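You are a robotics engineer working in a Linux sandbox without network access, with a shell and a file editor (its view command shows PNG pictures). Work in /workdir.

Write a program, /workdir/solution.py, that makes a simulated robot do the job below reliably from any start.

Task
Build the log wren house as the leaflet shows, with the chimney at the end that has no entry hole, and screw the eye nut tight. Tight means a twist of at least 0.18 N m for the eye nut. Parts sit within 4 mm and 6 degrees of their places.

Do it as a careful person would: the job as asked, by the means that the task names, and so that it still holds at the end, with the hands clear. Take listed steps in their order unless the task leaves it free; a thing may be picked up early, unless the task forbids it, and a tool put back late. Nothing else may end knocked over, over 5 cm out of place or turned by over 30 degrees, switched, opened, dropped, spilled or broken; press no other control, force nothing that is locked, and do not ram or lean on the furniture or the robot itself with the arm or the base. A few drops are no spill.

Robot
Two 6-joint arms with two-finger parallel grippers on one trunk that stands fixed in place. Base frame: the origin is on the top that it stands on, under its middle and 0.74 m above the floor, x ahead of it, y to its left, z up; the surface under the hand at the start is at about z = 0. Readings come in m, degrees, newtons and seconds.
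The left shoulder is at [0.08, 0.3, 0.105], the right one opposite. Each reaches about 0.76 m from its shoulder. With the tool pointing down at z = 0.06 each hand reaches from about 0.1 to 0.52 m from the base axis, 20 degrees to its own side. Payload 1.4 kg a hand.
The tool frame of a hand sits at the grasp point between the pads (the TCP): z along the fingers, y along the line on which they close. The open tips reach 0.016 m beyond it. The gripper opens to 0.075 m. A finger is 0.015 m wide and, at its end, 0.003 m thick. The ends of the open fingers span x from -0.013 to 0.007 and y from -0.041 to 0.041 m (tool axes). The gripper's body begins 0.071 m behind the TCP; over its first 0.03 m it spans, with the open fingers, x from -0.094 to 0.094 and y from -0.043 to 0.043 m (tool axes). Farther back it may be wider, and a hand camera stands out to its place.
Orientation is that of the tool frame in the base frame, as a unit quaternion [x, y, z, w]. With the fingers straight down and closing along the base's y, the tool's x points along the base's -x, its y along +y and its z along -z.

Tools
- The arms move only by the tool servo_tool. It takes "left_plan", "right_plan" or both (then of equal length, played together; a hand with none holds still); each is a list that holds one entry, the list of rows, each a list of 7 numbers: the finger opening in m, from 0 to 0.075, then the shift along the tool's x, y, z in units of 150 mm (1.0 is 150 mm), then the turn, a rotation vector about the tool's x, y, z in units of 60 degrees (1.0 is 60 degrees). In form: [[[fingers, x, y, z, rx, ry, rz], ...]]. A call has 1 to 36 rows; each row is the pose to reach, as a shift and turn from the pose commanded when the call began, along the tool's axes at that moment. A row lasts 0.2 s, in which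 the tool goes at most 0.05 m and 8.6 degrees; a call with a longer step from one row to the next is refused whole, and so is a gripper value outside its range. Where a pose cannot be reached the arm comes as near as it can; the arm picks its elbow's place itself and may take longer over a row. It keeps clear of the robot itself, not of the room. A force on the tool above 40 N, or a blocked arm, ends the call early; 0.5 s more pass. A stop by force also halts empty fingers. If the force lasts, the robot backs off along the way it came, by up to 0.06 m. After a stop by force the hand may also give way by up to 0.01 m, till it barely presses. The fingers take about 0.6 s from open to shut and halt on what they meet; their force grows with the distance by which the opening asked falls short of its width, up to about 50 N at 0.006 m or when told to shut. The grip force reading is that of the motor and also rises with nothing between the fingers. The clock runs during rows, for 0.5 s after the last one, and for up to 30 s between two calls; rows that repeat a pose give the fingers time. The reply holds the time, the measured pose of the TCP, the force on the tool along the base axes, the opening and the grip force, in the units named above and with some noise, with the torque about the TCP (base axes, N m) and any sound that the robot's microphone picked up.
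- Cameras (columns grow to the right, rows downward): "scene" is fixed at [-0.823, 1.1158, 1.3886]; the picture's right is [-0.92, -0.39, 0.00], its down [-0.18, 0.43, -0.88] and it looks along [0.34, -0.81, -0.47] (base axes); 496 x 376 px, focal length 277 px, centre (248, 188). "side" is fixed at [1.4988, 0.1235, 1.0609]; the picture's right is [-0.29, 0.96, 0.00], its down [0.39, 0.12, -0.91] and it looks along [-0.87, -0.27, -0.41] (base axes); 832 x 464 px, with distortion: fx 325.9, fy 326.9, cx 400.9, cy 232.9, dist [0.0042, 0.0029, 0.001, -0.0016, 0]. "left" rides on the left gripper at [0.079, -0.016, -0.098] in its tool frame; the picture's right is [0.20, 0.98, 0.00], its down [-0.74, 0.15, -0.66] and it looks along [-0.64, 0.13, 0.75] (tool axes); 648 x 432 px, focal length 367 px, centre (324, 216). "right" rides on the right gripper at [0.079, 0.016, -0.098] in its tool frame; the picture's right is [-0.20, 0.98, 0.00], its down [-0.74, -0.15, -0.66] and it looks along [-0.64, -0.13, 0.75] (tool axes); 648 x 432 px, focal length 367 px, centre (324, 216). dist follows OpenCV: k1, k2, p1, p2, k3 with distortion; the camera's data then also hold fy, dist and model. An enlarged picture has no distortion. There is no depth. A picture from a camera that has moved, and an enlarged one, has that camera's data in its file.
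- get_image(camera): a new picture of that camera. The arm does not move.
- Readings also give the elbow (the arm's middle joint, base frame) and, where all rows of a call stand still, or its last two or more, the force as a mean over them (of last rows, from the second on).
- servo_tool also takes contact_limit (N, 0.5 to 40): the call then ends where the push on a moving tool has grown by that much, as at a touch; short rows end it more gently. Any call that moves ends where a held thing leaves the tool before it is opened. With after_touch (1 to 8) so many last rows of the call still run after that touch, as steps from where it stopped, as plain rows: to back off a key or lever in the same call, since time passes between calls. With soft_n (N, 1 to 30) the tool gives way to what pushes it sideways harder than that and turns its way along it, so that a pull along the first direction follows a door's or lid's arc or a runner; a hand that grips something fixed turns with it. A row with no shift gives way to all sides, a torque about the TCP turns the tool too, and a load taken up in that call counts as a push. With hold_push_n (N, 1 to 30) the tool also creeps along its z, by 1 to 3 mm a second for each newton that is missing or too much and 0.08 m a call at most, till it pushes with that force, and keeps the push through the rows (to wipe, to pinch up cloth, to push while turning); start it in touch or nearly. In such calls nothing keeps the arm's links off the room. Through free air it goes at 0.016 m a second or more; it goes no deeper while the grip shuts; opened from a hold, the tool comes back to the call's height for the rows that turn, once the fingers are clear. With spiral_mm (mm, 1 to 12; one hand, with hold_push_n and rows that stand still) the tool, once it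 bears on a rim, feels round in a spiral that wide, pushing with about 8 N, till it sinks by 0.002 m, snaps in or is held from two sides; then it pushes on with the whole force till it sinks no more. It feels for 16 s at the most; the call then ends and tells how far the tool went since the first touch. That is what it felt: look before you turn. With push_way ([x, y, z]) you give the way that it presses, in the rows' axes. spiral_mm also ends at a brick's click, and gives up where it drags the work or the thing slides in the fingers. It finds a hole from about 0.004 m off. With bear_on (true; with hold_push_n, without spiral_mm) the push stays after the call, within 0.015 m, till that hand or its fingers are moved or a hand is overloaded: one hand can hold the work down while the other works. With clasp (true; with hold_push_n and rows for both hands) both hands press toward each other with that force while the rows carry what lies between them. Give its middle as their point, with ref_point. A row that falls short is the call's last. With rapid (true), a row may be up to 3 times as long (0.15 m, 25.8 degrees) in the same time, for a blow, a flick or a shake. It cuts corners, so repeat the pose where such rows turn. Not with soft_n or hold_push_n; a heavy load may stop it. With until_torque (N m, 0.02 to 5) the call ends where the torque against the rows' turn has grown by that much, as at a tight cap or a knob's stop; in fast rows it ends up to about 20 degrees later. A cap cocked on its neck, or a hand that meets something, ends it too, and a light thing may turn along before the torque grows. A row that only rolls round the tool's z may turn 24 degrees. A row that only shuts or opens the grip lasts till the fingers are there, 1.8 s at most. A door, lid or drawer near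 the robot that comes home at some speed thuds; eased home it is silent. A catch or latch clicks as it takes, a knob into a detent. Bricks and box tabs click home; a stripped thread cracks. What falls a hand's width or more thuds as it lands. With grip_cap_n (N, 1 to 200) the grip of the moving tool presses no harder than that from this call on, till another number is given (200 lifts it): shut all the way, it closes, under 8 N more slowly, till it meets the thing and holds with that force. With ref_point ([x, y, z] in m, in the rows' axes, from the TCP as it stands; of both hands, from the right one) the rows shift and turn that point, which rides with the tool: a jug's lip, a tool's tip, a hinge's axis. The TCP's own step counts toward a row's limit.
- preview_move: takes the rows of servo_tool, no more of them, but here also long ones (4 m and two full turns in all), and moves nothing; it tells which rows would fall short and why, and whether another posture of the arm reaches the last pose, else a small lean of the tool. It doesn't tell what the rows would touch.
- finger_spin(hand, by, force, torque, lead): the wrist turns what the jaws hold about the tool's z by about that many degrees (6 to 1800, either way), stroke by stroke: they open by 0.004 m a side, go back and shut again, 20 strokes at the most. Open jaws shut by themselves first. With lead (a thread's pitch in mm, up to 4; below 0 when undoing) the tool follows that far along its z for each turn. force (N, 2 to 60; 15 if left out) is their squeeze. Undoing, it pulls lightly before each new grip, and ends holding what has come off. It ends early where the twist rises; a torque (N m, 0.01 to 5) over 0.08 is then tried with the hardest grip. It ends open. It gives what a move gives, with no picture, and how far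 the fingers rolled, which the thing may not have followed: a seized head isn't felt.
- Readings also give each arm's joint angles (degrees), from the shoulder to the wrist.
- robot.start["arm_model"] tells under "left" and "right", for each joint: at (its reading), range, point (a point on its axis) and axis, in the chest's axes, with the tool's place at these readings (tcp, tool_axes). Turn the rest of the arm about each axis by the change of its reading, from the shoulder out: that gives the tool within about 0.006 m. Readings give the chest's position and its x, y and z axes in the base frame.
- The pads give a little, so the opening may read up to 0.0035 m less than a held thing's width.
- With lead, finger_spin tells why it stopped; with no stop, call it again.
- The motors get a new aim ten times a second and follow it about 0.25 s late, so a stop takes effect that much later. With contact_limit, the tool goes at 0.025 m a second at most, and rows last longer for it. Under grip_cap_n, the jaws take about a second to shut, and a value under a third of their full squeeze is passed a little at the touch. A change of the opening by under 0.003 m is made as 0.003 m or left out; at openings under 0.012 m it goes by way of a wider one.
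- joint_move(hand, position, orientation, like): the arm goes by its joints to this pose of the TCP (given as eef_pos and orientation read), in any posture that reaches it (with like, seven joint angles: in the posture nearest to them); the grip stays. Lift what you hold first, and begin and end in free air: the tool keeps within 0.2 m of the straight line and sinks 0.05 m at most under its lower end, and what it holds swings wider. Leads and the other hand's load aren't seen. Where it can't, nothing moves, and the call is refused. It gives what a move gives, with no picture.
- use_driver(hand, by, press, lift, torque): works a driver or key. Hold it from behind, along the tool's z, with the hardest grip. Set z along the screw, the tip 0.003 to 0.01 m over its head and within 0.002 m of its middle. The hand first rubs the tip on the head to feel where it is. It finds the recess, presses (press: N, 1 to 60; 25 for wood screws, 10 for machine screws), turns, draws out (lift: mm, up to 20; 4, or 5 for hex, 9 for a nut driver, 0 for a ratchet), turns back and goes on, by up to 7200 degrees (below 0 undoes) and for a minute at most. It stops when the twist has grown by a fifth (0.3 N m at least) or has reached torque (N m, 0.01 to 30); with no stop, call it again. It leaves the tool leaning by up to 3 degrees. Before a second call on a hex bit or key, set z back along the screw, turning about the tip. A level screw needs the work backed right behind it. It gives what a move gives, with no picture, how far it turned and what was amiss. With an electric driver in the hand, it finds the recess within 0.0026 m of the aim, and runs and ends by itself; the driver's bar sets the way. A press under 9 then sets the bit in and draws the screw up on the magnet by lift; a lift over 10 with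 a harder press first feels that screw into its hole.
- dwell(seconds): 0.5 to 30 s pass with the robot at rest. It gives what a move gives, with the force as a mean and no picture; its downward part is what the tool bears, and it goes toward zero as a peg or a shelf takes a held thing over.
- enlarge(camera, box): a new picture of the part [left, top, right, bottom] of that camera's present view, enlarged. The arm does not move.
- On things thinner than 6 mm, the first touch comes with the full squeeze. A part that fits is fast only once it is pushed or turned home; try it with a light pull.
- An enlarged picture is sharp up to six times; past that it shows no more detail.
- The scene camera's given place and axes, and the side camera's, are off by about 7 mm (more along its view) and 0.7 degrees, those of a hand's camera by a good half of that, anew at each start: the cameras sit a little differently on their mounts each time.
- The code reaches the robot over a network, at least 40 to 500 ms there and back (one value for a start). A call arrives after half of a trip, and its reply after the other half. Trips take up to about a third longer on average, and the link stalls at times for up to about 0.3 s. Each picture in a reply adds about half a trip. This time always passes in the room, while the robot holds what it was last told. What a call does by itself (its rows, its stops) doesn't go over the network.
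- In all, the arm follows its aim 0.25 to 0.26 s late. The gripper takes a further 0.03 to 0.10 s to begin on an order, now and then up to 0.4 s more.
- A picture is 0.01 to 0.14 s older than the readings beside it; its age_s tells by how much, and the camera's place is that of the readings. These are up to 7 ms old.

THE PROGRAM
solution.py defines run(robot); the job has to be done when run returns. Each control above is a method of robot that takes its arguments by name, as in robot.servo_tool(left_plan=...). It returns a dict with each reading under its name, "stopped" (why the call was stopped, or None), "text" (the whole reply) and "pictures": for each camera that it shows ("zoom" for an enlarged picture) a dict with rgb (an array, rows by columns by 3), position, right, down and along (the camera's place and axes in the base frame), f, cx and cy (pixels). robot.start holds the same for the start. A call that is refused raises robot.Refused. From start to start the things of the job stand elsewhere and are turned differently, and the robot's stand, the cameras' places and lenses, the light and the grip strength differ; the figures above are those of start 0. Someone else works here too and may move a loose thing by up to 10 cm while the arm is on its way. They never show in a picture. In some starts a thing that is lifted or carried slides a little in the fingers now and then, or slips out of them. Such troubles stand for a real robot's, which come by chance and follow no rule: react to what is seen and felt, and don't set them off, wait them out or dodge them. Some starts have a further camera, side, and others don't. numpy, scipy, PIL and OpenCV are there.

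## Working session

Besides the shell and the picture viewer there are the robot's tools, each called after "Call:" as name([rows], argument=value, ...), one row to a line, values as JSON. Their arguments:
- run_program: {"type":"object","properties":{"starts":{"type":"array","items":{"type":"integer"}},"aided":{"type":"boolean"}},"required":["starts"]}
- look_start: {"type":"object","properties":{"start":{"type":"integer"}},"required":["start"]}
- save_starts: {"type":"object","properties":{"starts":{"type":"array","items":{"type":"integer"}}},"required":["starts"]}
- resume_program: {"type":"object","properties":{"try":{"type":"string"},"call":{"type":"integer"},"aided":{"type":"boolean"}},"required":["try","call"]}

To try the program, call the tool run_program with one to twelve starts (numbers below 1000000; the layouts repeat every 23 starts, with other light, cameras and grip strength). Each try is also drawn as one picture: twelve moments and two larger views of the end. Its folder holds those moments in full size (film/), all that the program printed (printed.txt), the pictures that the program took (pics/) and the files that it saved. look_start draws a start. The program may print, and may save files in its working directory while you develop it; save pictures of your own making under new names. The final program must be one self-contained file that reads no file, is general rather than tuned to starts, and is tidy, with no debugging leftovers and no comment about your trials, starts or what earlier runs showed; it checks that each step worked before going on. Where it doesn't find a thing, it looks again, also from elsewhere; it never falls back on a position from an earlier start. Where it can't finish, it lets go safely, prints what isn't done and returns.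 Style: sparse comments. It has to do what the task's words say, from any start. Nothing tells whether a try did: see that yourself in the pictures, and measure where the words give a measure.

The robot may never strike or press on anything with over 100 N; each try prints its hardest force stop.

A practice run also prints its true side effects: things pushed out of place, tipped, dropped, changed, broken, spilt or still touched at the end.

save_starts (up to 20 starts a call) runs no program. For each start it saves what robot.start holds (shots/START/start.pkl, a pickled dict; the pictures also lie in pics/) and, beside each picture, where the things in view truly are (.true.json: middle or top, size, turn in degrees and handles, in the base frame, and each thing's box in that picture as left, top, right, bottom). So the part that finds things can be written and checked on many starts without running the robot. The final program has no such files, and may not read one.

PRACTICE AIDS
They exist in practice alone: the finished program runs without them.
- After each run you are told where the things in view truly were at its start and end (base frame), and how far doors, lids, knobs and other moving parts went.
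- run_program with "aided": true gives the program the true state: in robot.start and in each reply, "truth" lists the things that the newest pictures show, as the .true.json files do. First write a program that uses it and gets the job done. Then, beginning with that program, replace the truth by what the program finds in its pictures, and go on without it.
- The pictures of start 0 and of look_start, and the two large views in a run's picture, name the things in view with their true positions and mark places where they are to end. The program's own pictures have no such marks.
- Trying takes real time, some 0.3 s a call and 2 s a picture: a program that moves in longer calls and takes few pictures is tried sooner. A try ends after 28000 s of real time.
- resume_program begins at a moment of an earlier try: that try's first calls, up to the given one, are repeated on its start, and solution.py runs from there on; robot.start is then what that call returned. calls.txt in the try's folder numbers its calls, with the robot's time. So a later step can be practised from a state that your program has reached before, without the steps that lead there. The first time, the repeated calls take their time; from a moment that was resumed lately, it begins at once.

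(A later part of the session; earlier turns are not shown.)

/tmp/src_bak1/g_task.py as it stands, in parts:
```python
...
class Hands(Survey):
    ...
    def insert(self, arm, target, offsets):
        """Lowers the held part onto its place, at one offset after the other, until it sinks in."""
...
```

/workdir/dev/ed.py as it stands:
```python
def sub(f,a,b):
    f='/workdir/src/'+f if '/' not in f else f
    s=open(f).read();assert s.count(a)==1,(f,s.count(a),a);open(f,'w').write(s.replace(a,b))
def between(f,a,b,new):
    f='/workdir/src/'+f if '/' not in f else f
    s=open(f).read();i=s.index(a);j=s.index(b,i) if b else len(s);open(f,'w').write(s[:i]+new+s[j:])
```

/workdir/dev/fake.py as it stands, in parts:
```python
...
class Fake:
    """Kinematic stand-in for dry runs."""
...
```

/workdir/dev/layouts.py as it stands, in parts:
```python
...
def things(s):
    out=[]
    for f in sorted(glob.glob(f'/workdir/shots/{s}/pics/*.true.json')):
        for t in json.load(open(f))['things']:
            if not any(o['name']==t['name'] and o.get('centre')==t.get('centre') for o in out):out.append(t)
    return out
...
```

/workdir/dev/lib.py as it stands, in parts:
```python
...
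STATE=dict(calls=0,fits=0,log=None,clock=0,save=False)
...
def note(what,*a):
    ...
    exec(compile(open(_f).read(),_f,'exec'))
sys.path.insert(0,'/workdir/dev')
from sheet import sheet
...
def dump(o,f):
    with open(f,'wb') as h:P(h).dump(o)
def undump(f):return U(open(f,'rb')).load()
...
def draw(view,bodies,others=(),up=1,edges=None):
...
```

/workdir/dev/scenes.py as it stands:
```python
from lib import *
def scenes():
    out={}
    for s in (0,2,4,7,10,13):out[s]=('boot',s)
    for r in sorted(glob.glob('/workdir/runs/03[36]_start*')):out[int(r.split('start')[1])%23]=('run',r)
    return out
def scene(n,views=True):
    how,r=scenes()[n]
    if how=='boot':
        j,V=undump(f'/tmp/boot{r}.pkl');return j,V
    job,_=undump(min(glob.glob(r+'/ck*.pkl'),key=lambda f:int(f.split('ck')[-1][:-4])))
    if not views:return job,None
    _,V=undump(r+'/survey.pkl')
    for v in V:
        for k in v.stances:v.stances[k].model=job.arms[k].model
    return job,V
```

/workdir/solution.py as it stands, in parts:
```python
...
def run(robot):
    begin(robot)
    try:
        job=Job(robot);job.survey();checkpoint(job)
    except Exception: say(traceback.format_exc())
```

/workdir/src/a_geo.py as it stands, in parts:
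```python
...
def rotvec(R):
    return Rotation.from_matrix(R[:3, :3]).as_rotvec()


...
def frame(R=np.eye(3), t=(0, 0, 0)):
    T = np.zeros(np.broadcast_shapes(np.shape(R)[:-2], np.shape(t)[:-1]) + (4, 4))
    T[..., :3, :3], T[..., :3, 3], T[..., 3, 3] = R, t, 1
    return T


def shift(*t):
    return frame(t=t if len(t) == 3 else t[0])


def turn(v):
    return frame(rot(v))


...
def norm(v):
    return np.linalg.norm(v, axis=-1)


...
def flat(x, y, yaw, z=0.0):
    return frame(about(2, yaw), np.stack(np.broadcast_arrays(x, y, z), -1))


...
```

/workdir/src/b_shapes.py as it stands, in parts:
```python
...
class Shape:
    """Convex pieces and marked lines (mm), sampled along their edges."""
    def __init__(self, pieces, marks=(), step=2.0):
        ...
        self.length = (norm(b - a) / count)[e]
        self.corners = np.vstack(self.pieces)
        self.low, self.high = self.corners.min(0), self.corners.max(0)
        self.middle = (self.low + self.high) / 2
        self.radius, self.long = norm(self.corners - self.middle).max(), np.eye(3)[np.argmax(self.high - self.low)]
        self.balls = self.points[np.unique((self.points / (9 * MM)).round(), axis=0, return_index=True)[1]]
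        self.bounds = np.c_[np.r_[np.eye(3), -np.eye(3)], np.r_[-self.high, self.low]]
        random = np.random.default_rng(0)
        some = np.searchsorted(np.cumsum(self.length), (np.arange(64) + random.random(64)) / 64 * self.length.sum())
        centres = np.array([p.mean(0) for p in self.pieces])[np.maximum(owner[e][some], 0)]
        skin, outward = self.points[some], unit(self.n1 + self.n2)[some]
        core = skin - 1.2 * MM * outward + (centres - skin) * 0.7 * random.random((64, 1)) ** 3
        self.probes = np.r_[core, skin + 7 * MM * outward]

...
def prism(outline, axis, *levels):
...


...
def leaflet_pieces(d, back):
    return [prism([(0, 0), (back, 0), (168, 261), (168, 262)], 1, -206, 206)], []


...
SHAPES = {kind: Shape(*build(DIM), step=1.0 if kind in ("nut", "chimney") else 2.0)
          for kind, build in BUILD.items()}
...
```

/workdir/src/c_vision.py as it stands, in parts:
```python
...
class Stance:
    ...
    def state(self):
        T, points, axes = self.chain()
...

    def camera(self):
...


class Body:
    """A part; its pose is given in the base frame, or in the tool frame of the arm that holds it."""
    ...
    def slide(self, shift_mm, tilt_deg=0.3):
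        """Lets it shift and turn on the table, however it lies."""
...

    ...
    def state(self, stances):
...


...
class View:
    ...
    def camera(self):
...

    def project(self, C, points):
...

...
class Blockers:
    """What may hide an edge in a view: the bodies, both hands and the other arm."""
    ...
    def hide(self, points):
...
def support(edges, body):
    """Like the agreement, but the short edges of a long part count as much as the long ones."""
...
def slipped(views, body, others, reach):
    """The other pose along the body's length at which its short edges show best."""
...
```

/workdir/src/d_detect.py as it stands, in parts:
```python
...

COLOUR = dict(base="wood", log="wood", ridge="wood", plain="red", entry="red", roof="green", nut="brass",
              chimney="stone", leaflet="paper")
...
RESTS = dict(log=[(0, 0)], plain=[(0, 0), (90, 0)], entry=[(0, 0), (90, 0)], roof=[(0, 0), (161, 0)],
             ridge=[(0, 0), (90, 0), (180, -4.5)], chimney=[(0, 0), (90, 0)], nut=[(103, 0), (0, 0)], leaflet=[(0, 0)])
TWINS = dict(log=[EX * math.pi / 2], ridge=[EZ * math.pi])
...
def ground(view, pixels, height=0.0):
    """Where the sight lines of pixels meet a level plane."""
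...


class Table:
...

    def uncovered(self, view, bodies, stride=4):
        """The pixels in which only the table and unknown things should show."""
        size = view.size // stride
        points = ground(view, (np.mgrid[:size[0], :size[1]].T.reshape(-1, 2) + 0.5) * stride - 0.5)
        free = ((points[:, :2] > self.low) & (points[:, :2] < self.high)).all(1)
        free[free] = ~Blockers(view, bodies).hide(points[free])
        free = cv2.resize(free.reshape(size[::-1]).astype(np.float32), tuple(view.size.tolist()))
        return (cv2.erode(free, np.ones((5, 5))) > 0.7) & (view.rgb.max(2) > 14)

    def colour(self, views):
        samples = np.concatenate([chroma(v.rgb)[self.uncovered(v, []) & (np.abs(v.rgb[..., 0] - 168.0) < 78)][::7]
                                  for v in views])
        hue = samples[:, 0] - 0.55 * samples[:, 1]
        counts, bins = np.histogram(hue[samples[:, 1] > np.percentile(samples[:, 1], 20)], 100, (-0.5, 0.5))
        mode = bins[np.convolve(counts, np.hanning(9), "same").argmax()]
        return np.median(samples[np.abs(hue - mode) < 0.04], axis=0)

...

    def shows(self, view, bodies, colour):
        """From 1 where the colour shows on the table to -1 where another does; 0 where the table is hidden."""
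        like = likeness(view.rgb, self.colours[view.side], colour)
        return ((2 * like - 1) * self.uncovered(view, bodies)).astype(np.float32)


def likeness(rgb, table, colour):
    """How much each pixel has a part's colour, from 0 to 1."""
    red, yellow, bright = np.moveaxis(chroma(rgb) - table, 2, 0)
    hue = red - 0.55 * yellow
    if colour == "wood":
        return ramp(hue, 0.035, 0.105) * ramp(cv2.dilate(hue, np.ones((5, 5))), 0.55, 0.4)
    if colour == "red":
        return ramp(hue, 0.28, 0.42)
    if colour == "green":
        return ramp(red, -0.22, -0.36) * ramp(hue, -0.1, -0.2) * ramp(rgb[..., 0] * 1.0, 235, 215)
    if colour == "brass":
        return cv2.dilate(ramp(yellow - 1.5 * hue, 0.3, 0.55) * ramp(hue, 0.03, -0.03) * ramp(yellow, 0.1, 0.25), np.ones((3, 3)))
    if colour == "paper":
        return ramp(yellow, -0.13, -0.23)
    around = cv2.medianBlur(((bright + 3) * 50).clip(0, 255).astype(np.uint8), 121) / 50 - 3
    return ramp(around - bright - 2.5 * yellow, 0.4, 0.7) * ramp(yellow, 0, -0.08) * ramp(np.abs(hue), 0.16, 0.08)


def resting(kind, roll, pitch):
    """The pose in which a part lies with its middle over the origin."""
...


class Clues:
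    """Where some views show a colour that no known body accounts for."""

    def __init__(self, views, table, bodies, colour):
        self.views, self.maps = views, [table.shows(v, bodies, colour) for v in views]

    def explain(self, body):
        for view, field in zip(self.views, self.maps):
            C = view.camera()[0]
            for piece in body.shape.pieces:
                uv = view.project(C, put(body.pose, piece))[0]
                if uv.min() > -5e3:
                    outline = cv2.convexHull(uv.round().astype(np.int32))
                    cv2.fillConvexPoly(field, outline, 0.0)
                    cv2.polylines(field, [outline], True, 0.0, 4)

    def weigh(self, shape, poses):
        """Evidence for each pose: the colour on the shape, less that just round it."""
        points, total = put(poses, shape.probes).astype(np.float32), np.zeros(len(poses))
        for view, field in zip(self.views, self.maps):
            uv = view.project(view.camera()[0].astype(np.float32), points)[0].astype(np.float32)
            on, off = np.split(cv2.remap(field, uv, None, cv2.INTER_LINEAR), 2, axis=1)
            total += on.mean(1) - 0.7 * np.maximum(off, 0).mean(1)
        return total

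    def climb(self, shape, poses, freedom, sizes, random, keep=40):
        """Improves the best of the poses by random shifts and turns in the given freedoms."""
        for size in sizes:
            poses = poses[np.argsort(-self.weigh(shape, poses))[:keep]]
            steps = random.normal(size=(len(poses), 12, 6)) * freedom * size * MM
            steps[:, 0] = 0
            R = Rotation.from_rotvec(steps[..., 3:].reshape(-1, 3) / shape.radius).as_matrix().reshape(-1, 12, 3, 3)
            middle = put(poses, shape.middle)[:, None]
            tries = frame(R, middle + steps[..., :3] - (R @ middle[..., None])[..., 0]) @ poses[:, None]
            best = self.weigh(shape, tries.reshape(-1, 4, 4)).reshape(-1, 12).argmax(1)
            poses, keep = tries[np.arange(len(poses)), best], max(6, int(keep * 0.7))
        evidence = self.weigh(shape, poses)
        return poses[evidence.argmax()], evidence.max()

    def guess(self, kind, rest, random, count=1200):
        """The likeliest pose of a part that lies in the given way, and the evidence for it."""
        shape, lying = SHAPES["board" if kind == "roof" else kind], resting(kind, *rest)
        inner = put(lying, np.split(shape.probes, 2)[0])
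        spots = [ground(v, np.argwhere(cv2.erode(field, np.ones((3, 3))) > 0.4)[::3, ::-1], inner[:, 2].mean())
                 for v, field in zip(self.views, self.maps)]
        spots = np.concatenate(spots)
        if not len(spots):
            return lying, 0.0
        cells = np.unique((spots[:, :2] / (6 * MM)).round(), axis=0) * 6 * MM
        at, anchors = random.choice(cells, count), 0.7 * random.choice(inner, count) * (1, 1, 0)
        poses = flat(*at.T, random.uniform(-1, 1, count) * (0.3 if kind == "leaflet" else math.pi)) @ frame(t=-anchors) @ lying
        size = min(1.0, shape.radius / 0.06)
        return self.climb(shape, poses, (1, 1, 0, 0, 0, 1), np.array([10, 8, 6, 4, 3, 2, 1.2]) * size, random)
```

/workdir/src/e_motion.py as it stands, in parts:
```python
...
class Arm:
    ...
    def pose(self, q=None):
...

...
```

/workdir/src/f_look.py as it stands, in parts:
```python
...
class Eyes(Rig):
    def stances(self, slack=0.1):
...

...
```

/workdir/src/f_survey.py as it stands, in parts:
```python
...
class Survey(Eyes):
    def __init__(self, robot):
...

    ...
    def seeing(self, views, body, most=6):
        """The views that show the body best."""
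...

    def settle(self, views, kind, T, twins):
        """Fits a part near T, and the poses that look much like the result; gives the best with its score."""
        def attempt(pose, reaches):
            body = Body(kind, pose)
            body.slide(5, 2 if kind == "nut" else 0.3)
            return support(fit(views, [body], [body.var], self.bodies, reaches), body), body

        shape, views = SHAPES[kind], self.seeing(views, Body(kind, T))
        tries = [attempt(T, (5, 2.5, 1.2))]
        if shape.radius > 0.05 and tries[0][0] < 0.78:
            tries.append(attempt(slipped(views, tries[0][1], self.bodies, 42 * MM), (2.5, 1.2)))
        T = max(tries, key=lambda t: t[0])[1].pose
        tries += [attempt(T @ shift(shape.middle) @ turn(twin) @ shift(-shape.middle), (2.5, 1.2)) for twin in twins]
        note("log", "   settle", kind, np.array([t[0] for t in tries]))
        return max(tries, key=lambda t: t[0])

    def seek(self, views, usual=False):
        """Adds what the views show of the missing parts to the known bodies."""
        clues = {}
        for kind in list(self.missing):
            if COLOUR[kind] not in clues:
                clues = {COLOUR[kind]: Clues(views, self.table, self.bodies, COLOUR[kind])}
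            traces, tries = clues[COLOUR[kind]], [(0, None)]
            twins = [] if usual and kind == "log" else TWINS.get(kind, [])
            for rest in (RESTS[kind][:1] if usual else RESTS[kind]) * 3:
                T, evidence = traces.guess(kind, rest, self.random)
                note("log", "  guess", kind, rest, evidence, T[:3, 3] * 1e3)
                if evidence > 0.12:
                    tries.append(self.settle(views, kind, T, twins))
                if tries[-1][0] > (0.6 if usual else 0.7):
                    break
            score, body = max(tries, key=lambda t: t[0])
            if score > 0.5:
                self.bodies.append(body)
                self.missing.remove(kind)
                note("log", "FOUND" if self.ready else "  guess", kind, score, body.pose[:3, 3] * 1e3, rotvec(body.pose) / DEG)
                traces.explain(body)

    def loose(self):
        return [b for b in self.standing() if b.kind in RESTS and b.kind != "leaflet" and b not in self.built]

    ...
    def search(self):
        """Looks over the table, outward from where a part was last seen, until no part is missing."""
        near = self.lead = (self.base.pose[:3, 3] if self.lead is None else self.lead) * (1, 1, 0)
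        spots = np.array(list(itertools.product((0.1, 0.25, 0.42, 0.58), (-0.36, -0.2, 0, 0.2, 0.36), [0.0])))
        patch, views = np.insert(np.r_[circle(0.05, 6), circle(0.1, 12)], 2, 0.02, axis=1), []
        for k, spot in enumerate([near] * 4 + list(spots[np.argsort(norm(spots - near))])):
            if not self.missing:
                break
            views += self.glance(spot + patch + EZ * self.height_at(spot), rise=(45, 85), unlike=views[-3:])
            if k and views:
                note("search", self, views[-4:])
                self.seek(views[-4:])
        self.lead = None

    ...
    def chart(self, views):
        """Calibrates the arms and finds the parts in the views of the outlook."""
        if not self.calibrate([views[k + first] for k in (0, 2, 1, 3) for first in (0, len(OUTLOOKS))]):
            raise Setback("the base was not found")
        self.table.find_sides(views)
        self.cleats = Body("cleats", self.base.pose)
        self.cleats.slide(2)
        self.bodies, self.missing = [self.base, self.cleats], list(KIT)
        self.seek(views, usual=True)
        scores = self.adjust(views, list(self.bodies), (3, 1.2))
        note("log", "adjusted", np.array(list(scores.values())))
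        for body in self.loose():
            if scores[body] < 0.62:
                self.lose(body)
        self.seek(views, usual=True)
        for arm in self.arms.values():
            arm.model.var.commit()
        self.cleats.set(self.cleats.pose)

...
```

View /workdir/v/a.png

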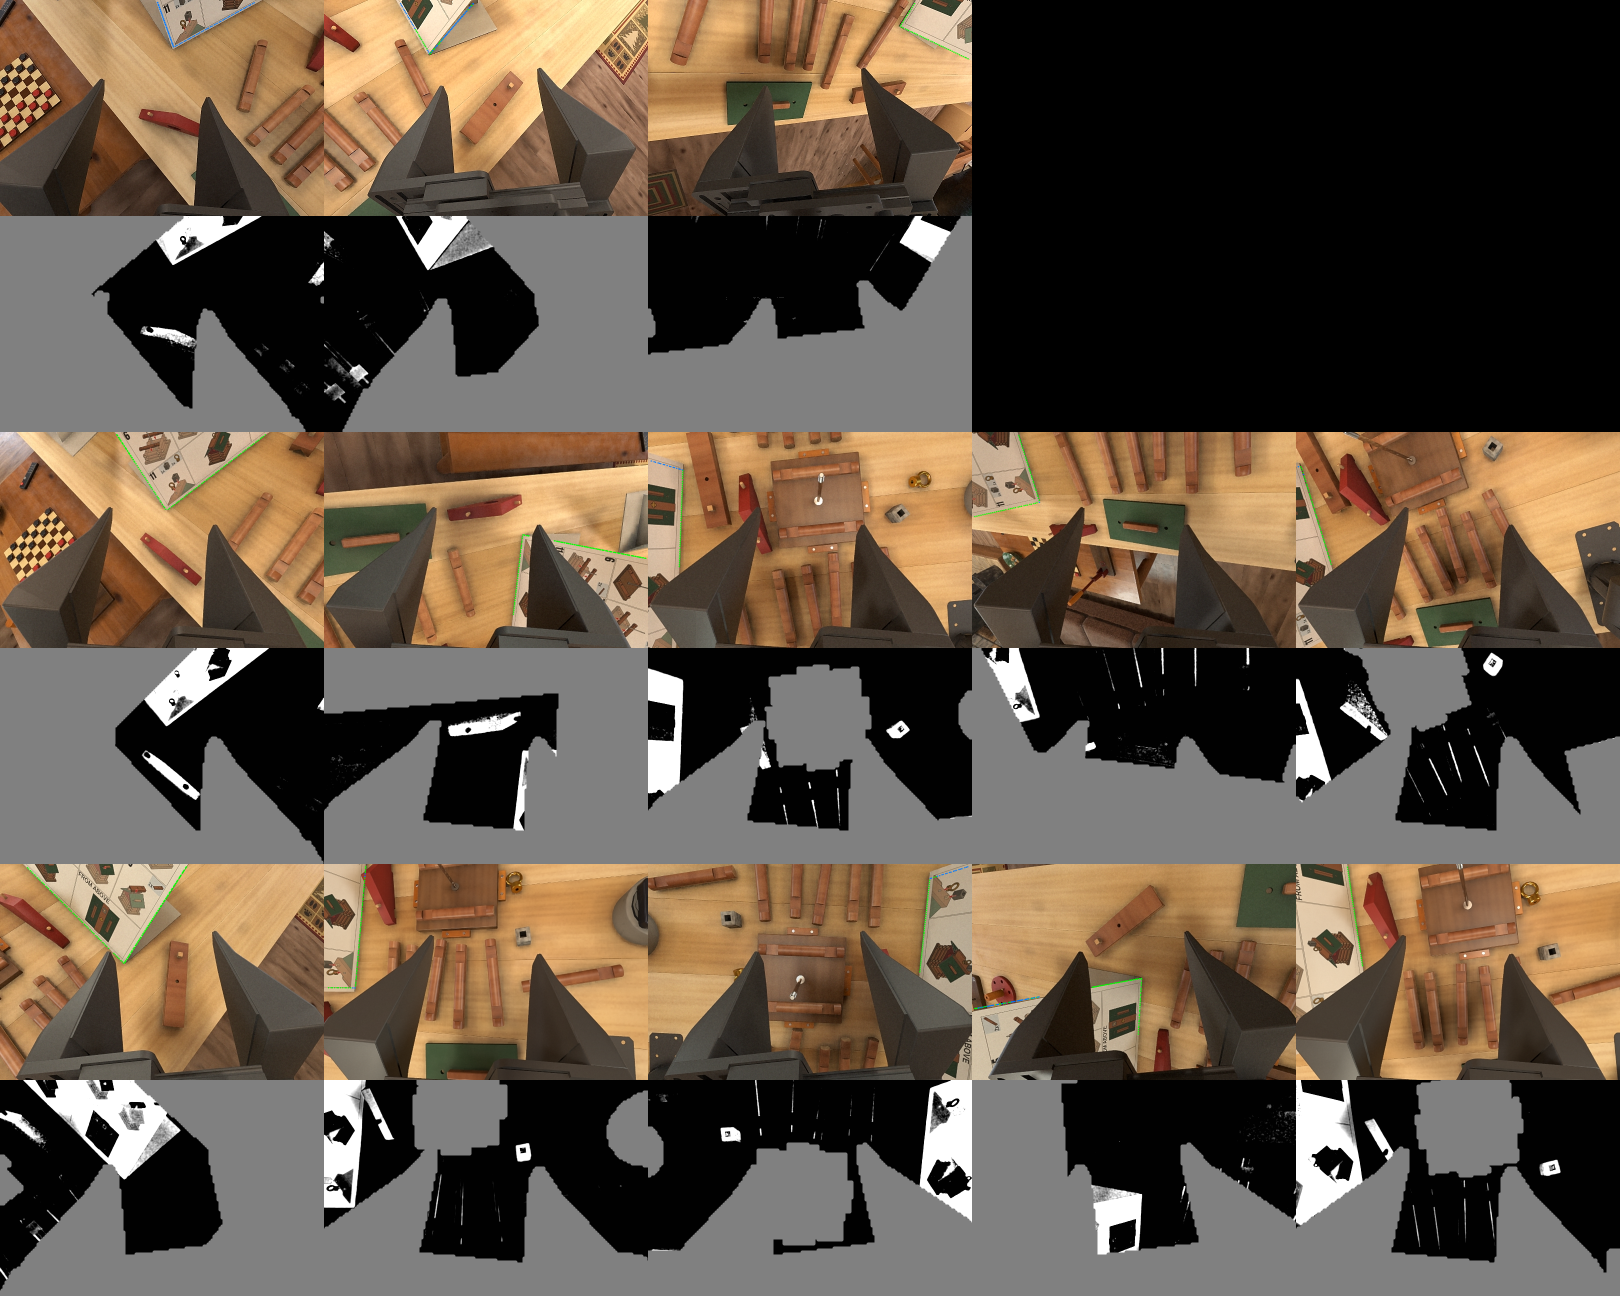

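```bash
cd /workdir; cat > /tmp/e1.py <<'E'
import sys;sys.path.insert(0,'/workdir/dev')
from ed import *
sub('b_shapes.py','''        some = np.searchsorted(np.cumsum(self.length), (np.arange(64) + random.random(64)) / 64 * self.length.sum())
''','''        run = np.cumsum(self.length * (self.points[:, 2] < 0.08))
        some = np.searchsorted(run, (np.arange(64) + random.random(64)) / 64 * run[-1])
''')
f='d_detect.py'
between(f,'    def uncovered(','    def colour(','''    def uncovered(self, view, stride=4):
        """The pixels in which the table shows, with whatever lies on it."""
        size = view.size // stride
        points = ground(view, (np.mgrid[:size[0], :size[1]].T.reshape(-1, 2) + 0.5) * stride - 0.5)
        free = ((points[:, :2] > self.low) & (points[:, :2] < self.high)).all(1)
        free[free] = ~Blockers(view, []).hide(points[free])
        free = cv2.resize(free.reshape(size[::-1]).astype(np.float32), tuple(view.size.tolist()))
        return (cv2.erode(free, np.ones((5, 5))) > 0.7) & (view.rgb.max(2) > 14)

''')
sub(f,'self.uncovered(v, [])','self.uncovered(v)')
between(f,'    def shows(','def likeness(','''    def shows(self, view, colour):
        """From 1 where the colour shows on the table to -1 where another does; 0 where the table is hidden."""
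        like = likeness(view.rgb, self.colours[view.side], colour)
        return ((2 * like - 1) * self.uncovered(view)).astype(np.float32)


''')
between(f,'    def __init__(self, views, table, bodies, colour):','    def weigh(','''    def __init__(self, views, table, bodies, colour):
        self.views, self.colour, self.maps = views, colour, [table.shows(v, colour) for v in views]
        self.explain(*bodies)

    def explain(self, *bodies):
        """A known body may hide the sought one, and its own colour tells nothing."""
        for (view, field), body in itertools.product(zip(self.views, self.maps), bodies):
            C, covered = view.camera()[0], np.zeros(field.shape, np.uint8)
            for piece in body.shape.pieces:
                uv = view.project(C, put(body.state(view.stances)[0], piece))[0]
                if uv.min() > -5e3:
                    outline = cv2.convexHull(uv.round().astype(np.int32))
                    cv2.fillConvexPoly(covered, outline, 1)
                    cv2.polylines(covered, [outline], True, 1, 4)
            alike = body.kind == "leaflet" or self.colour in (COLOUR[body.kind], "paper", "stone")
            field[covered > 0] = np.maximum(field[covered > 0], 0) * (not alike)

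''')
sub(f,'COLOUR = dict(base="wood", log="wood",','COLOUR = dict(base="wood", cleats="wood", log="wood",')
between(f,'    def climb(',None,'''    def climb(self, shape, poses, freedom, sizes, random, keep=40):
        """Improves the best of the poses by random shifts and turns in the given freedoms; gives them, best first."""
        for size in sizes:
            poses = poses[np.argsort(-self.weigh(shape, poses))[:keep]]
            steps = random.normal(size=(len(poses), 12, 6)) * freedom * size * MM
            steps[:, 0] = 0
            R = Rotation.from_rotvec(steps[..., 3:].reshape(-1, 3) / shape.radius).as_matrix().reshape(-1, 12, 3, 3)
            middle = put(poses, shape.middle)[:, None]
            tries = frame(R, middle + steps[..., :3] - (R @ middle[..., None])[..., 0]) @ poses[:, None]
            best = self.weigh(shape, tries.reshape(-1, 4, 4)).reshape(-1, 12).argmax(1)
            poses, keep = tries[np.arange(len(poses)), best], max(6, int(keep * 0.7))
        return poses[np.argsort(-self.weigh(shape, poses))]

    def guess(self, kind, rest, random, tried, count=1200):
        """The likeliest pose of a part that lies in the given way, away from the tried ones; None without a trace."""
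        shape, lying = SHAPES["board" if kind == "roof" else kind], resting(kind, *rest)
        inner = put(lying, np.split(shape.probes, 2)[0])
        spots = [ground(v, np.argwhere(cv2.erode(field, np.ones((3, 3))) > 0.4)[::3, ::-1], inner[:, 2].mean())
                 for v, field in zip(self.views, self.maps)]
        cells = np.unique((np.concatenate(spots)[:, :2] / (6 * MM)).round(), axis=0) * 6 * MM
        for T in tried if shape.radius < 0.05 else ():
            cells = cells[norm(cells - put(T, shape.middle)[:2]) > 35 * MM]
        if not len(cells):
            return None
        at, anchors = random.choice(cells, count), 0.7 * random.choice(inner, count) * (1, 1, 0)
        poses = flat(*at.T, random.uniform(-1, 1, count) * (0.3 if kind == "leaflet" else math.pi)) @ frame(t=-anchors) @ lying
        sizes = np.array([10, 8, 6, 4, 3, 2, 1.2]) * min(1.0, shape.radius / 0.06)
        poses = self.climb(shape, poses, (1, 1, 0, 0, 0, 1), sizes, random)
        T = next((T for T in poses if all(gap(T, other)[0] > 12 * MM for other in tried)), poses[0])
        note("log", "  guess", kind, rest, self.weigh(shape, T[None])[0], T[:3, 3] * 1e3)
        return T if self.weigh(shape, T[None])[0] > 0.12 else None
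''')
f='f_survey.py'
between(f,'    def settle(','    def loose(','''    def settle(self, views, kind, T, twins):
        """Fits a part near T, and the poses that look much like the result; gives the best with its score."""
        def attempt(pose, reaches=(2.5, 1.2)):
            body = Body(kind, pose)
            body.slide(5, 2 if kind == "nut" else 0.3)
            tries.append((support(fit(views, [body], [body.var], self.bodies, reaches), body), body))
            return max(tries, key=lambda t: t[0])

        shape, views, tries = SHAPES[kind], self.seeing(views, Body(kind, T)), []
        score, body = attempt(T, (5, 2.5, 1.2))
        if shape.radius > 0.05 and score < 0.78:
            score, body = attempt(slipped(views, body, self.bodies, 0.55 * shape.radius))
        for yaw in (30, -30, 15, -15) if shape.radius < 0.05 else ():
            if 0.3 < score < 0.72:
                at = shift(put(T, shape.middle))
                score, body = attempt(at @ flat(0, 0, yaw * DEG) @ inv(at) @ T, (5, 2.5, 1.2))
        for T in [body.pose @ shift(shape.middle) @ turn(twin) @ shift(-shape.middle) for twin in twins]:
            score, body = attempt(T)
        note("log", "   settle", kind, np.array([t[0] for t in tries]))
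        return score, body

    def seek(self, views, enough, usual=False):
        """Adds to the known bodies those missing parts that the views show well enough."""
        clues = {}
        for kind in list(self.missing):
            if COLOUR[kind] not in clues:
                clues = {COLOUR[kind]: Clues(views, self.table, self.bodies, COLOUR[kind])}
            traces, tries, rests = clues[COLOUR[kind]], [(0, None)], RESTS[kind][:1 if usual else None]
            twins, tried = [] if usual and kind == "log" else TWINS.get(kind, []), {rest: [] for rest in rests}
            for rest in rests * 3:
                T = traces.guess(kind, rest, self.random, tried[rest])
                if T is not None:
                    tried[rest].append(T)
                    tries.append(self.settle(views, kind, T, twins))
                if tries[-1][0] > (0.62 if usual else 0.72):
                    break
            score, body = max(tries, key=lambda t: t[0])
            if score > enough:
                self.bodies.append(body)
                self.missing.remove(kind)
                note("log", "FOUND" if self.ready else "  guess", kind, score, body.pose[:3, 3] * 1e3, rotvec(body.pose) / DEG)
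                traces.explain(body)

''')
sub(f,'''        self.seek(views, usual=True)
        scores =''','''        self.seek(views, 0.5, usual=True)
        scores =''')
sub(f,'''        self.seek(views, usual=True)
        for arm''','''        self.seek(views, 0.62, usual=True)
        for arm''')
sub(f,'self.seek(views[-4:])','self.seek(views[-4:], 0.66 if k < 3 else 0.56)')
E
python /tmp/e1.py
cat > dev/t45.py <<'E'
from scenes import *
from layouts import things
STATE['calls']=0
for n in map(int,sys.argv[1:]):
    old,V=scene(n);t=time.process_time()
    from fake import Fake
    job=Job(Fake())
    for v in V:
        for k,s in v.stances.items():s.model=job.arms[k].model;s.slack.x=s.slack.x*0
    job.chart(V)
    T=things(n);bad=[]
    for b in job.bodies:
        m=put(b.pose,b.shape.middle)
        if b.kind in('log','roof','plain'):
            d=min(norm(m[:2]-x['centre'][:2]) for x in T)
        else:d=min(norm(m-put(o.pose,o.shape.middle)) for o in old.bodies if o.kind==b.kind)
        if d>.004:bad.append((b.kind,round(d*1e3),m.round(3)))
    print('RES',n,'missing',job.missing,'off',bad,round(time.process_time()-t),flush=True)
    dump((job,V),f'/tmp/sv{n}.pkl')
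E
(python dev/t45.py 12 3 11 0 1 2 4 5 6 7 > /tmp/a.txt 2>&1 &); python dev/t45.py 8 9 10 13 14 15 16 17 18 19 > /tmp/b.txt 2>&1; sleep 20; cat /tmp/a.txt /tmp/b.txt | cut -c1-220
```

```text
[0 0s] adjusted [0.84 0.89 0.72 0.92 0.87 0.91 0.87 0.88 0.89 0.87 0.89 0.88 0.87 0.89 0.88 0.86 0.86 0.87 0.87 0.88 0.86 0.77]
RES 12 missing [] off [('leaflet', 164, array([ 0.72, -0.01,  0.13]))] 20
[0 0s] adjusted [0.83 0.87 0.78 0.89 0.82 0.89 0.86 0.89 0.86 0.88 0.85 0.85 0.86 0.87 0.85 0.84 0.82 0.85 0.84 0.85 0.75]
RES 3 missing ['chimney'] off [('leaflet', 10, array([0.7 , 0.14, 0.13]))] 25
[0 0s] adjusted [0.78 0.84 0.67 0.81 0.74 0.85 0.85 0.88 0.79 0.79 0.77 0.78 0.8  0.81 0.82 0.78 0.76 0.84 0.77 0.82 0.73]
RES 11 missing ['chimney'] off [('leaflet', 8, array([ 0.64, -0.04,  0.13]))] 30
[0 0s] adjusted [0.83 0.85 0.8  0.91 0.83 0.88 0.84 0.79 0.86 0.86 0.85 0.84 0.85 0.86 0.82 0.82 0.83 0.81 0.83 0.8  0.84 0.76]
RES 0 missing [] off [('leaflet', 8, array([ 0.72, -0.04,  0.13]))] 22
[0 0s] adjusted [0.81 0.83 0.8  0.9  0.79 0.89 0.85 0.9  0.78 0.81 0.82 0.84 0.83 0.84 0.83 0.78 0.86 0.79 0.76 0.85 0.83 0.76]
RES 1 missing [] off [] 23
[0 0s] adjusted [0.79 0.83 0.83 0.89 0.83 0.85 0.83 0.8  0.79 0.81 0.82 0.83 0.79 0.8  0.79 0.82 0.81 0.86 0.75 0.85 0.76]
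RES 2 missing ['log'] off [('leaflet', 7, array([0.72, 0.03, 0.14]))] 25
[0 0s] adjusted [0.85 0.86 0.85 0.91 0.9  0.9  0.87 0.87 0.88 0.88 0.87 0.87 0.88 0.87 0.86 0.87 0.87 0.87 0.86 0.86 0.84 0.74]
RES 4 missing [] off [] 19
[0 0s] adjusted [0.82 0.84 0.87 0.9  0.83 0.88 0.87 0.83 0.86 0.86 0.85 0.86 0.83 0.79 0.82 0.83 0.81 0.81 0.82 0.8  0.86 0.79]
RES 5 missing [] off [('leaflet', 6, array([ 0.65, -0.07,  0.14]))] 19
[0 0s] adjusted [0.77 0.8  0.81 0.88 0.79 0.84 0.84 0.79 0.76 0.81 0.8  0.78 0.74 0.77 0.76 0.71 0.79 0.75 0.72 0.77 0.79 0.76]
RES 6 missing [] off [] 29
[0 0s] adjusted [0.82 0.86 0.78 0.86 0.85 0.87 0.8  0.83 0.85 0.79 0.84 0.83 0.85 0.82 0.85 0.85 0.83 0.86 0.85 0.84 0.83 0.75]
RES 7 missing [] off [('leaflet', 9, array([0.67, 0.04, 0.14]))] 19
[0 0s] adjusted [0.8  0.85 0.9  0.83 0.87 0.81 0.85 0.83 0.82 0.85 0.81 0.8  0.82 0.81 0.83 0.83 0.82 0.83 0.81 0.82 0.74]
RES 8 missing ['leaflet'] off [] 25
[0 0s] adjusted [0.84 0.87 0.56 0.92 0.87 0.89 0.87 0.89 0.86 0.84 0.86 0.87 0.85 0.87 0.86 0.86 0.86 0.85 0.86 0.83 0.82 0.78]
RES 9 missing [] off [('leaflet', 6, array([ 0.68, -0.01,  0.13]))] 20
[0 0s] adjusted [0.81 0.85 0.81 0.9  0.78 0.88 0.83 0.83 0.85 0.83 0.85 0.82 0.84 0.81 0.81 0.84 0.82 0.84 0.81 0.81 0.83 0.76]
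RES 10 missing [] off [('leaflet', 12, array([ 0.7 , -0.08,  0.13]))] 27
[0 0s] adjusted [0.84 0.87 0.78 0.82 0.88 0.89 0.85 0.85 0.84 0.87 0.84 0.84 0.86 0.83 0.84 0.84 0.86 0.82 0.86 0.85 0.87 0.77]
RES 13 missing [] off [('leaflet', 6, array([0.71, 0.02, 0.13]))] 20
[0 0s] adjusted [0.85 0.87 0.78 0.88 0.92 0.89 0.88 0.86 0.88 0.87 0.88 0.87 0.87 0.86 0.89 0.85 0.87 0.88 0.85 0.87 0.87 0.78]
RES 14 missing [] off [] 21
[0 0s] adjusted [0.83 0.88 0.65 0.89 0.88 0.87 0.85 0.85 0.86 0.87 0.87 0.89 0.84 0.85 0.86 0.86 0.84 0.83 0.84 0.86 0.84 0.77]
RES 15 missing [] off [('leaflet', 8, array([ 0.71, -0.01,  0.13]))] 21
[0 0s] adjusted [0.84 0.86 0.76 0.92 0.86 0.9  0.86 0.88 0.85 0.86 0.85 0.86 0.86 0.84 0.84 0.87 0.84 0.82 0.86 0.86 0.84 0.77]
RES 16 missing [] off [('leaflet', 9, array([0.71, 0.06, 0.13]))] 20
[0 0s] adjusted [0.85 0.86 0.72 0.91 0.83 0.89 0.86 0.85 0.86 0.86 0.86 0.87 0.87 0.83 0.87 0.85 0.85 0.88 0.86 0.87 0.84 0.76]
RES 17 missing [] off [('leaflet', 6, array([ 0.64, -0.07,  0.13]))] 19
[0 0s] adjusted [0.81 0.82 0.84 0.92 0.84 0.9  0.87 0.82 0.83 0.83 0.83 0.83 0.85 0.78 0.85 0.8  0.76 0.84 0.78 0.79 0.85 0.75]
RES 18 missing [] off [] 21
[0 0s] adjusted [0.81 0.85 0.78 0.88 0.77 0.84 0.86 0.84 0.84 0.8  0.84 0.83 0.81 0.82 0.8  0.83 0.8  0.85 0.78 0.84 0.84 0.77]
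RES 19 missing [] off [('leaflet', 8, array([ 0.72, -0.05,  0.13]))] 22
```

```bash
cd /workdir; cat > dev/t44.py <<'E'
from scenes import *
ims=[]
for n,T in ((11,flat(.037,-.088,0)),(3,flat(.141,.2375,.1))):
    job,V=undump(f'/tmp/sv{n}.pkl');b=Body('chimney',T)
    W=job.seeing(V,b,6);C=Clues(W,job.table,job.bodies,'stone');print(n,C.weigh(b.shape,b.pose[None]),len(W))
    STATE['calls']=100;job.missing=['chimney'];job.seek(V,.62,True)
    a=[];c=[]
    for v,m in zip(W,C.maps):
        uv=v.project(v.camera()[0],put(b.pose,b.shape.middle))[0].astype(int)
        for L,im in((a,draw(v,[b])),(c,np.dstack([(m*127+128).astype(np.uint8)]*3))):L.append(cv2.resize(cv2.copyMakeBorder(im,60,60,60,60,0)[uv[1]:uv[1]+120,uv[0]:uv[0]+120],None,fx=2,fy=2))
    pad=[np.zeros((240,240,3),np.uint8)]*6
    ims+=[np.hstack((a+pad)[:6]),np.hstack((c+pad)[:6])]
job,V=undump('/tmp/sv10.pkl');b=[b for b in job.bodies if b.kind=='leaflet'][0]
ims.append(np.hstack([cv2.resize(draw(v,[b]),(720,480)) for v in job.seeing(V,b,2)]))
cv2.imwrite('/workdir/v/a.png',np.vstack(ims)[...,::-1])
E
python dev/t44.py
```

```text
11 [1.96] 3
[100 0s]   guess chimney (0, 0) 2.40 [ 42.13 -88.99  -0.  ]
[100 0s]    settle chimney [0.43 0.29 0.3  0.47 0.44]
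[100 0s]   guess chimney (0, 0) 1.05 [600.08 159.38   0.  ]
[100 0s]    settle chimney [0.13]
[100 0s]   guess chimney (0, 0) 0.89 [618.7  153.03   0.  ]
[100 0s]    settle chimney [0.17]
3 [0.16] 4
[100 0s]   guess chimney (0, 0) 1.06 [690.86 348.37  -0.  ]
[100 0s]    settle chimney [0.26]
[100 0s]   guess chimney (0, 0) 1.02 [739.47 351.89   0.  ]
[100 0s]    settle chimney [0.25]
[100 0s]   guess chimney (0, 0) 1.04 [670.7  346.79   0.  ]
[100 0s]    settle chimney [0.24]
```

View /workdir/v/a.png

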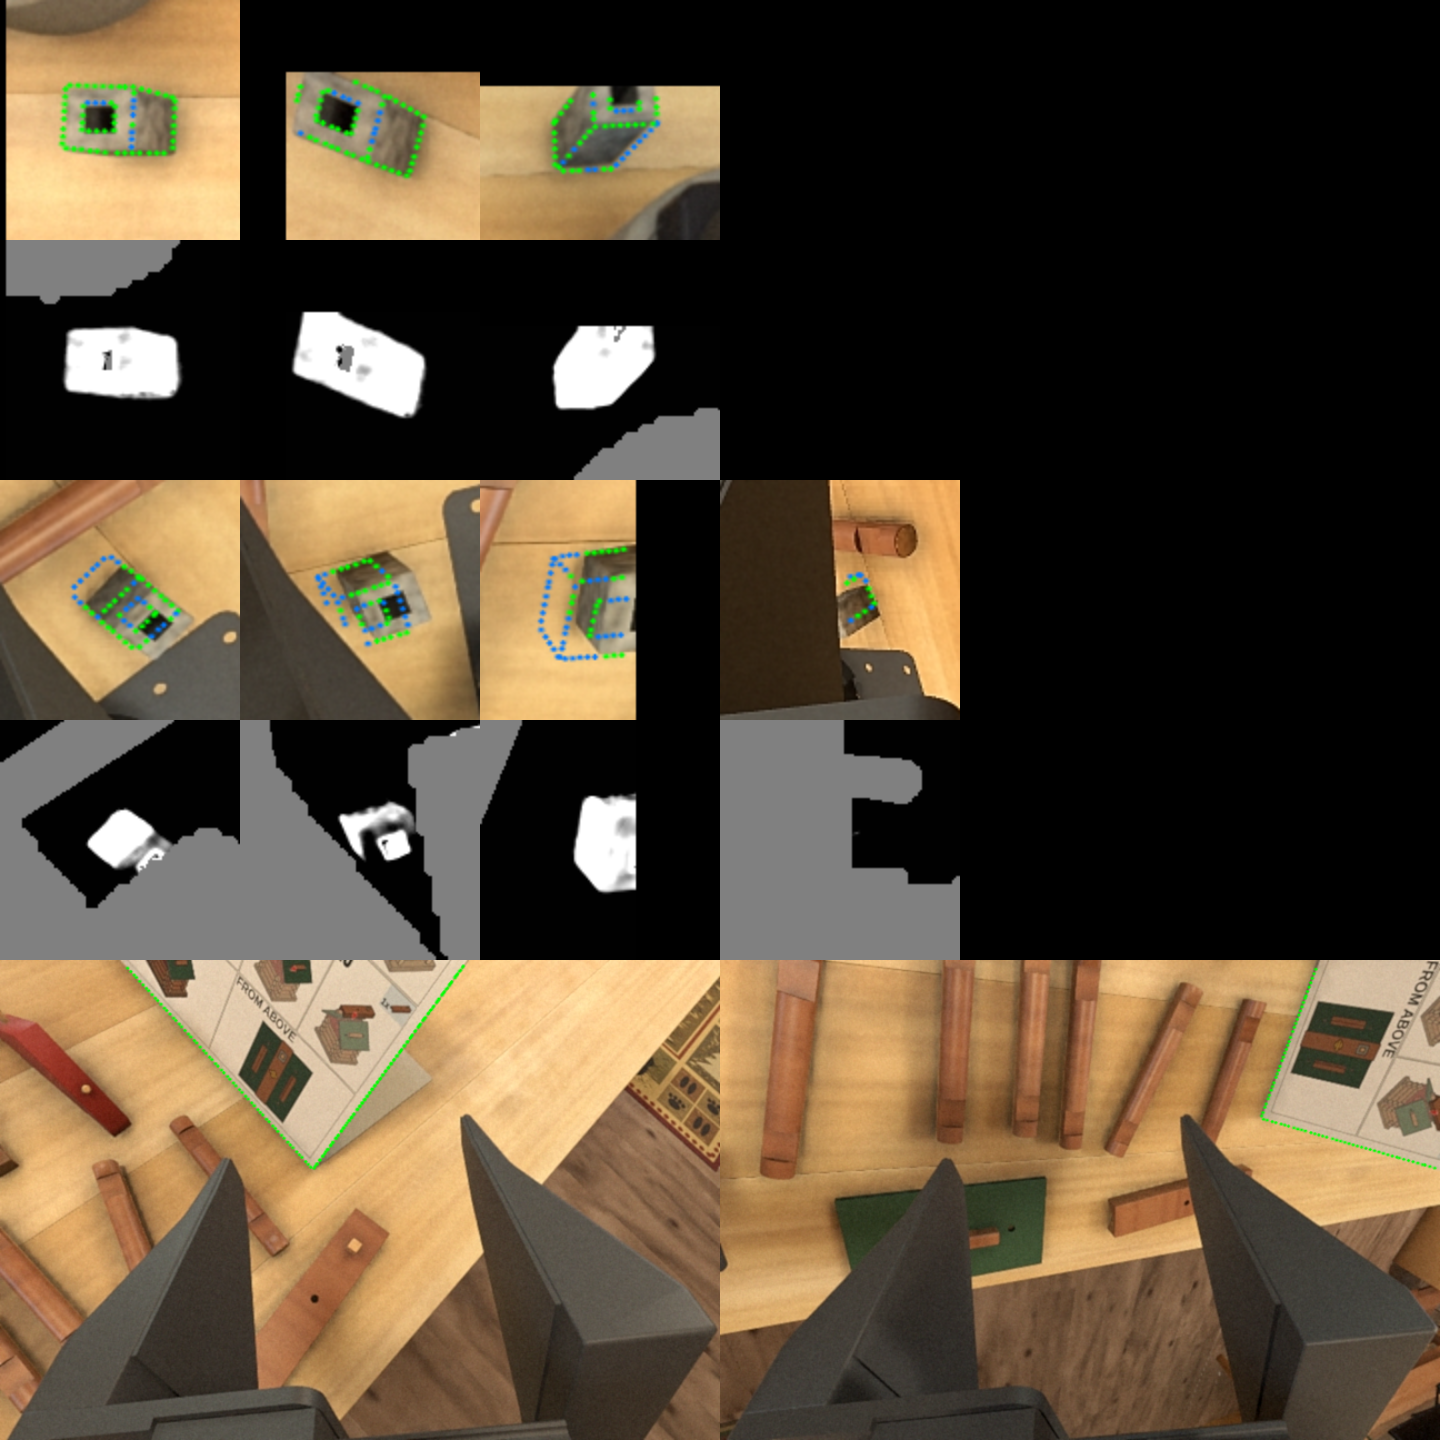

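```bash
cd /workdir; cat > /tmp/e1.py <<'E'
import sys;sys.path.insert(0,'/workdir/dev')
from ed import *
f='d_detect.py'
sub(f,'''        like = likeness(view.rgb, self.colours[view.side], colour)
        return ((2 * like - 1) * self.uncovered(view)).astype(np.float32)''','''        free = self.uncovered(view)
        return ((2 * likeness(view.rgb, self.colours[view.side], colour, free) - 1) * free).astype(np.float32)''')
sub(f,'def likeness(rgb, table, colour):','def likeness(rgb, table, colour, free):')
sub(f,'''    around = cv2.medianBlur(((bright + 3) * 50).clip(0, 255).astype(np.uint8), 121) / 50 - 3
''','''    around = np.where(free, bright, np.median(np.r_[bright[free], 0]))
    around = cv2.medianBlur(((around + 3) * 50).clip(0, 255).astype(np.uint8), 121) / 50 - 3
''')
f='f_survey.py'
sub(f,'''        for yaw in (30, -30, 15, -15) if shape.radius < 0.05 else ():
            if 0.3 < score < 0.72:
                at = shift(put(T, shape.middle))
                score, body = attempt(at @ flat(0, 0, yaw * DEG) @ inv(at) @ T, (5, 2.5, 1.2))
''','''        for step in self.random.normal(size=(10, 3)) * (4 * MM, 4 * MM, 16 * DEG) if shape.radius < 0.05 else ():
            if 0.3 < score < 0.72:
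                at = shift(put(T, shape.middle))
                score, body = attempt(at @ flat(*step) @ inv(at) @ T, (5, 2.5, 1.2))
''')
sub(f,'for rest in rests * 3:','for rest in rests * (3 if SHAPES[kind].radius > 0.05 else 5):')
E
python /tmp/e1.py
cat > dev/t46.py <<'E'
from scenes import *
S=[undump(f'/tmp/sv{n}.pkl') for n in (0,1,4,5,7,9,10,15,16,17,19)]
for w,top in ((200,168),(203,168),(206,168),(210,168),(213,168),(216,168),(210,160),(210,176)):
    SHAPES['leaflet']=Shape([prism([(0,0),(1,0),(top,261),(top,262)],1,-w,w)]);out=[]
    for job,V in S:
        b=[b for b in job.bodies if b.kind=='leaflet'][0];W=job.seeing(V,b);best=0
        for dy in(-.008,0,.008):
            g=Body('leaflet',b.pose@shift(0,dy,0));g.slide(5);best=max(best,support(fit(W,[g],[g.var],[o for o in job.bodies if o is not b],(5,2.5,1.2)),g))
        out.append(best)
    print(w,top,np.mean(out).round(3),np.array(out),flush=True)
E
(python dev/t45.py 3 11 2 8 > /tmp/a.txt 2>&1 &); python dev/t46.py; grep RES /tmp/a.txt
```

```text
200 168 0.825 [0.81 0.87 0.82 0.87 0.79 0.81 0.91 0.8  0.84 0.74 0.81]
203 168 0.841 [0.85 0.87 0.81 0.87 0.84 0.82 0.9  0.77 0.83 0.8  0.87]
206 168 0.853 [0.88 0.9  0.86 0.91 0.89 0.75 0.91 0.85 0.81 0.75 0.88]
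210 168 0.858 [0.91 0.88 0.78 0.91 0.89 0.77 0.91 0.85 0.86 0.78 0.9 ]
213 168 0.804 [0.81 0.89 0.76 0.9  0.86 0.61 0.91 0.73 0.78 0.76 0.84]
216 168 0.793 [0.8  0.88 0.74 0.9  0.87 0.61 0.91 0.63 0.78 0.77 0.84]
210 160 0.872 [0.91 0.89 0.81 0.91 0.9  0.86 0.9  0.86 0.87 0.78 0.9 ]
210 176 0.814 [0.89 0.86 0.73 0.89 0.87 0.6  0.89 0.76 0.81 0.76 0.89]
RES 3 missing [] off [('leaflet', 10, array([0.7 , 0.14, 0.13])), ('chimney', 6, array([0.13, 0.23, 0.02]))] 26
```

```bash
cd /workdir; sed -i 's/for w,top in (.*:$/for w,top in ((210,150),(210,155),(210,160),(210,164),(208,157),(212,157)):/' dev/t46.py; python dev/t46.py; grep RES /tmp/a.txt
```

```text
210 150 0.84 [0.86 0.9  0.81 0.89 0.89 0.89 0.87 0.67 0.85 0.76 0.86]
210 155 0.868 [0.89 0.9  0.81 0.91 0.9  0.89 0.89 0.86 0.86 0.76 0.88]
210 160 0.872 [0.91 0.89 0.81 0.91 0.9  0.86 0.9  0.86 0.87 0.78 0.9 ]
210 164 0.868 [0.91 0.89 0.79 0.91 0.9  0.83 0.91 0.86 0.87 0.78 0.9 ]
208 157 0.847 [0.82 0.88 0.84 0.86 0.84 0.83 0.9  0.82 0.83 0.85 0.83]
212 157 0.839 [0.89 0.9  0.78 0.88 0.87 0.67 0.91 0.85 0.83 0.8  0.84]
RES 3 missing [] off [('leaflet', 10, array([0.7 , 0.14, 0.13])), ('chimney', 6, array([0.13, 0.23, 0.02]))] 26
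RES 11 missing [] off [('leaflet', 8, array([ 0.64, -0.04,  0.13]))] 25
```

```bash
cd /workdir; sed -i 's/(168, 261), (168, 262)\], 1, -206, 206)/(160, 261), (160, 262)], 1, -210, 210)/' src/b_shapes.py; grep RES /tmp/a.txt; cd dev; python guardfit.py 2>&1 | awk '/^2 the/,/^0 free/' ; python guardfit.py 2>&1 | awk '/^2 free/,0'; python /tmp/g2.py
```

```text
RES 3 missing [] off [('leaflet', 10, array([0.7 , 0.14, 0.13])), ('chimney', 6, array([0.13, 0.23, 0.02]))] 26
RES 11 missing [] off [('leaflet', 8, array([ 0.64, -0.04,  0.13]))] 25
RES 2 missing ['log'] off [('leaflet', 7, array([0.72, 0.03, 0.14]))] 26
2 the arm would meet the other arm
    cam-motor 10 [-16. -11.  -8.  -5.  -1.]
    cam-motor2 8 [-15. -12. -11.  -8.  -7.]
    cam-wrist 6 [-8. -7. -7. -6.  1.]
    finger-fore 10 [-3.  2.  4.  7. 16.]
    finger-motor 35 [-13.  -7.  -1.   1.   4.]
    finger-motor2 36 [-16. -11.  -7.  -2.  13.]
    finger-palm 4 [-17. -15. -11.  -4.   1.]
    finger-wr 10 [-11.  -7.  -4.  -1.   9.]
    finger-wrist 24 [-6.  1.  6.  9. 11.]
    fore-palm 1 [23. 23. 23. 23. 23.]
    motor-palm 8 [-11.  -8.  -5.  -2.  -1.]
    motor2-palm 8 [-12. -10.  -1.   4.  21.]
0 free
2 free
    back-finger 4 [-26. -16. -10.  -6.  -5.]
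    cam-cam 6 [-17. -12. -10.  -8.  -6.]
    cam-finger 41 [-24. -13. -11.  -7.  -5.]
    cam-motor2 10 [-19. -16. -10.  -6.  -5.]
    cam-palm 15 [-24. -22. -17.  -9.  -6.]
    finger-finger 36 [-16. -11.  -9.  -8.  -5.]
    finger-fore 5 [-16. -12. -10.  -9.  -5.]
    finger-motor 4 [-11. -10.  -8.  -6.  -5.]
    finger-motor2 13 [-14. -10.  -8.  -6.  -5.]
    finger-palm 30 [-20. -16. -13.  -8.  -5.]
    finger-stalk 6 [-12. -10.  -8.  -8.  -7.]
    finger-wr 7 [-15. -13. -11.  -7.  -6.]
    palm-palm 4 [-20. -20. -19. -18. -18.]
mast
 part 0 z 30 70 1 [52] 52
 part 0 z 70 101 6 [ 18  29  34  40  49 173] 172
 part 0 z 101 150 6 [ 0  9 19 21 24 26] 26
 part 0 z 150 600 23 [  0   0   0   1   3   6   7  12  13  22  22  26  34  41  62  84  99 109 133 143 144 161 181] 181
 part 1 z 0 30 2 [47 99] 99
 part 1 z 30 70 2 [54 57] 56
 part 1 z 70 101 4 [28 34 35 39] 38
 part 1 z 101 150 3 [ 9 18 20] 20
 part 1 z 150 600 4 [ 0  3  5 24] 23
 part 2 z 30 70 1 [55] 55
 part 2 z 70 101 5 [ 25  35 164 171 174] 173
 part 2 z 101 150 9 [ 12  13  21  26  27  95 123 158 178] 178
 part 2 z 150 600 5 [  4  11  15  23 106] 106
col
 part 0 z 30 70 1 [54] 54
 part 0 z 70 101 8 [60 64 67 67 71 71 71 75] 75
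 part 0 z 101 150 21 [ 55  57  57  60  63  65  66  67  68  68  69  70  71  71  73  76  77  96  98 100 104] 103
 part 1 z 30 70 2 [50 55] 55
 part 1 z 70 101 15 [49 58 58 60 62 62 63 63 64 65 65 66 66 68 68] 67
 part 1 z 101 150 45 [49 57 57 59 61 62 62 63 64 66 66 68 69 72 73] 74
 part 2 z 101 150 24 [42 50 56 58 59 59 61 64 64 66 67 71] 72
[(-14, 2, 215), (-7, 2, 260), (-6, 2, 215), (-5, 2, 290), (-3, 2, 280), (0, 0, 95), (0, 0, 130), (0, 0, 140), (0, 0, 160), (0, 0, 165), (0, 0, 210), (0, 0, 210), (0, 0, 210), (0, 0, 210), (0, 0, 215), (0, 0, 220), (0, 0, 225), (0, 0, 230), (0, 0, 250), (0, 0, 250), (0, 0, 255), (0, 0, 260), (0, 0, 270), (0, 0, 270), (0, 0, 280), (0, 0, 280), (0, 0, 285), (0, 0, 290), (0, 0, 300), (0, 0, 350)]
```

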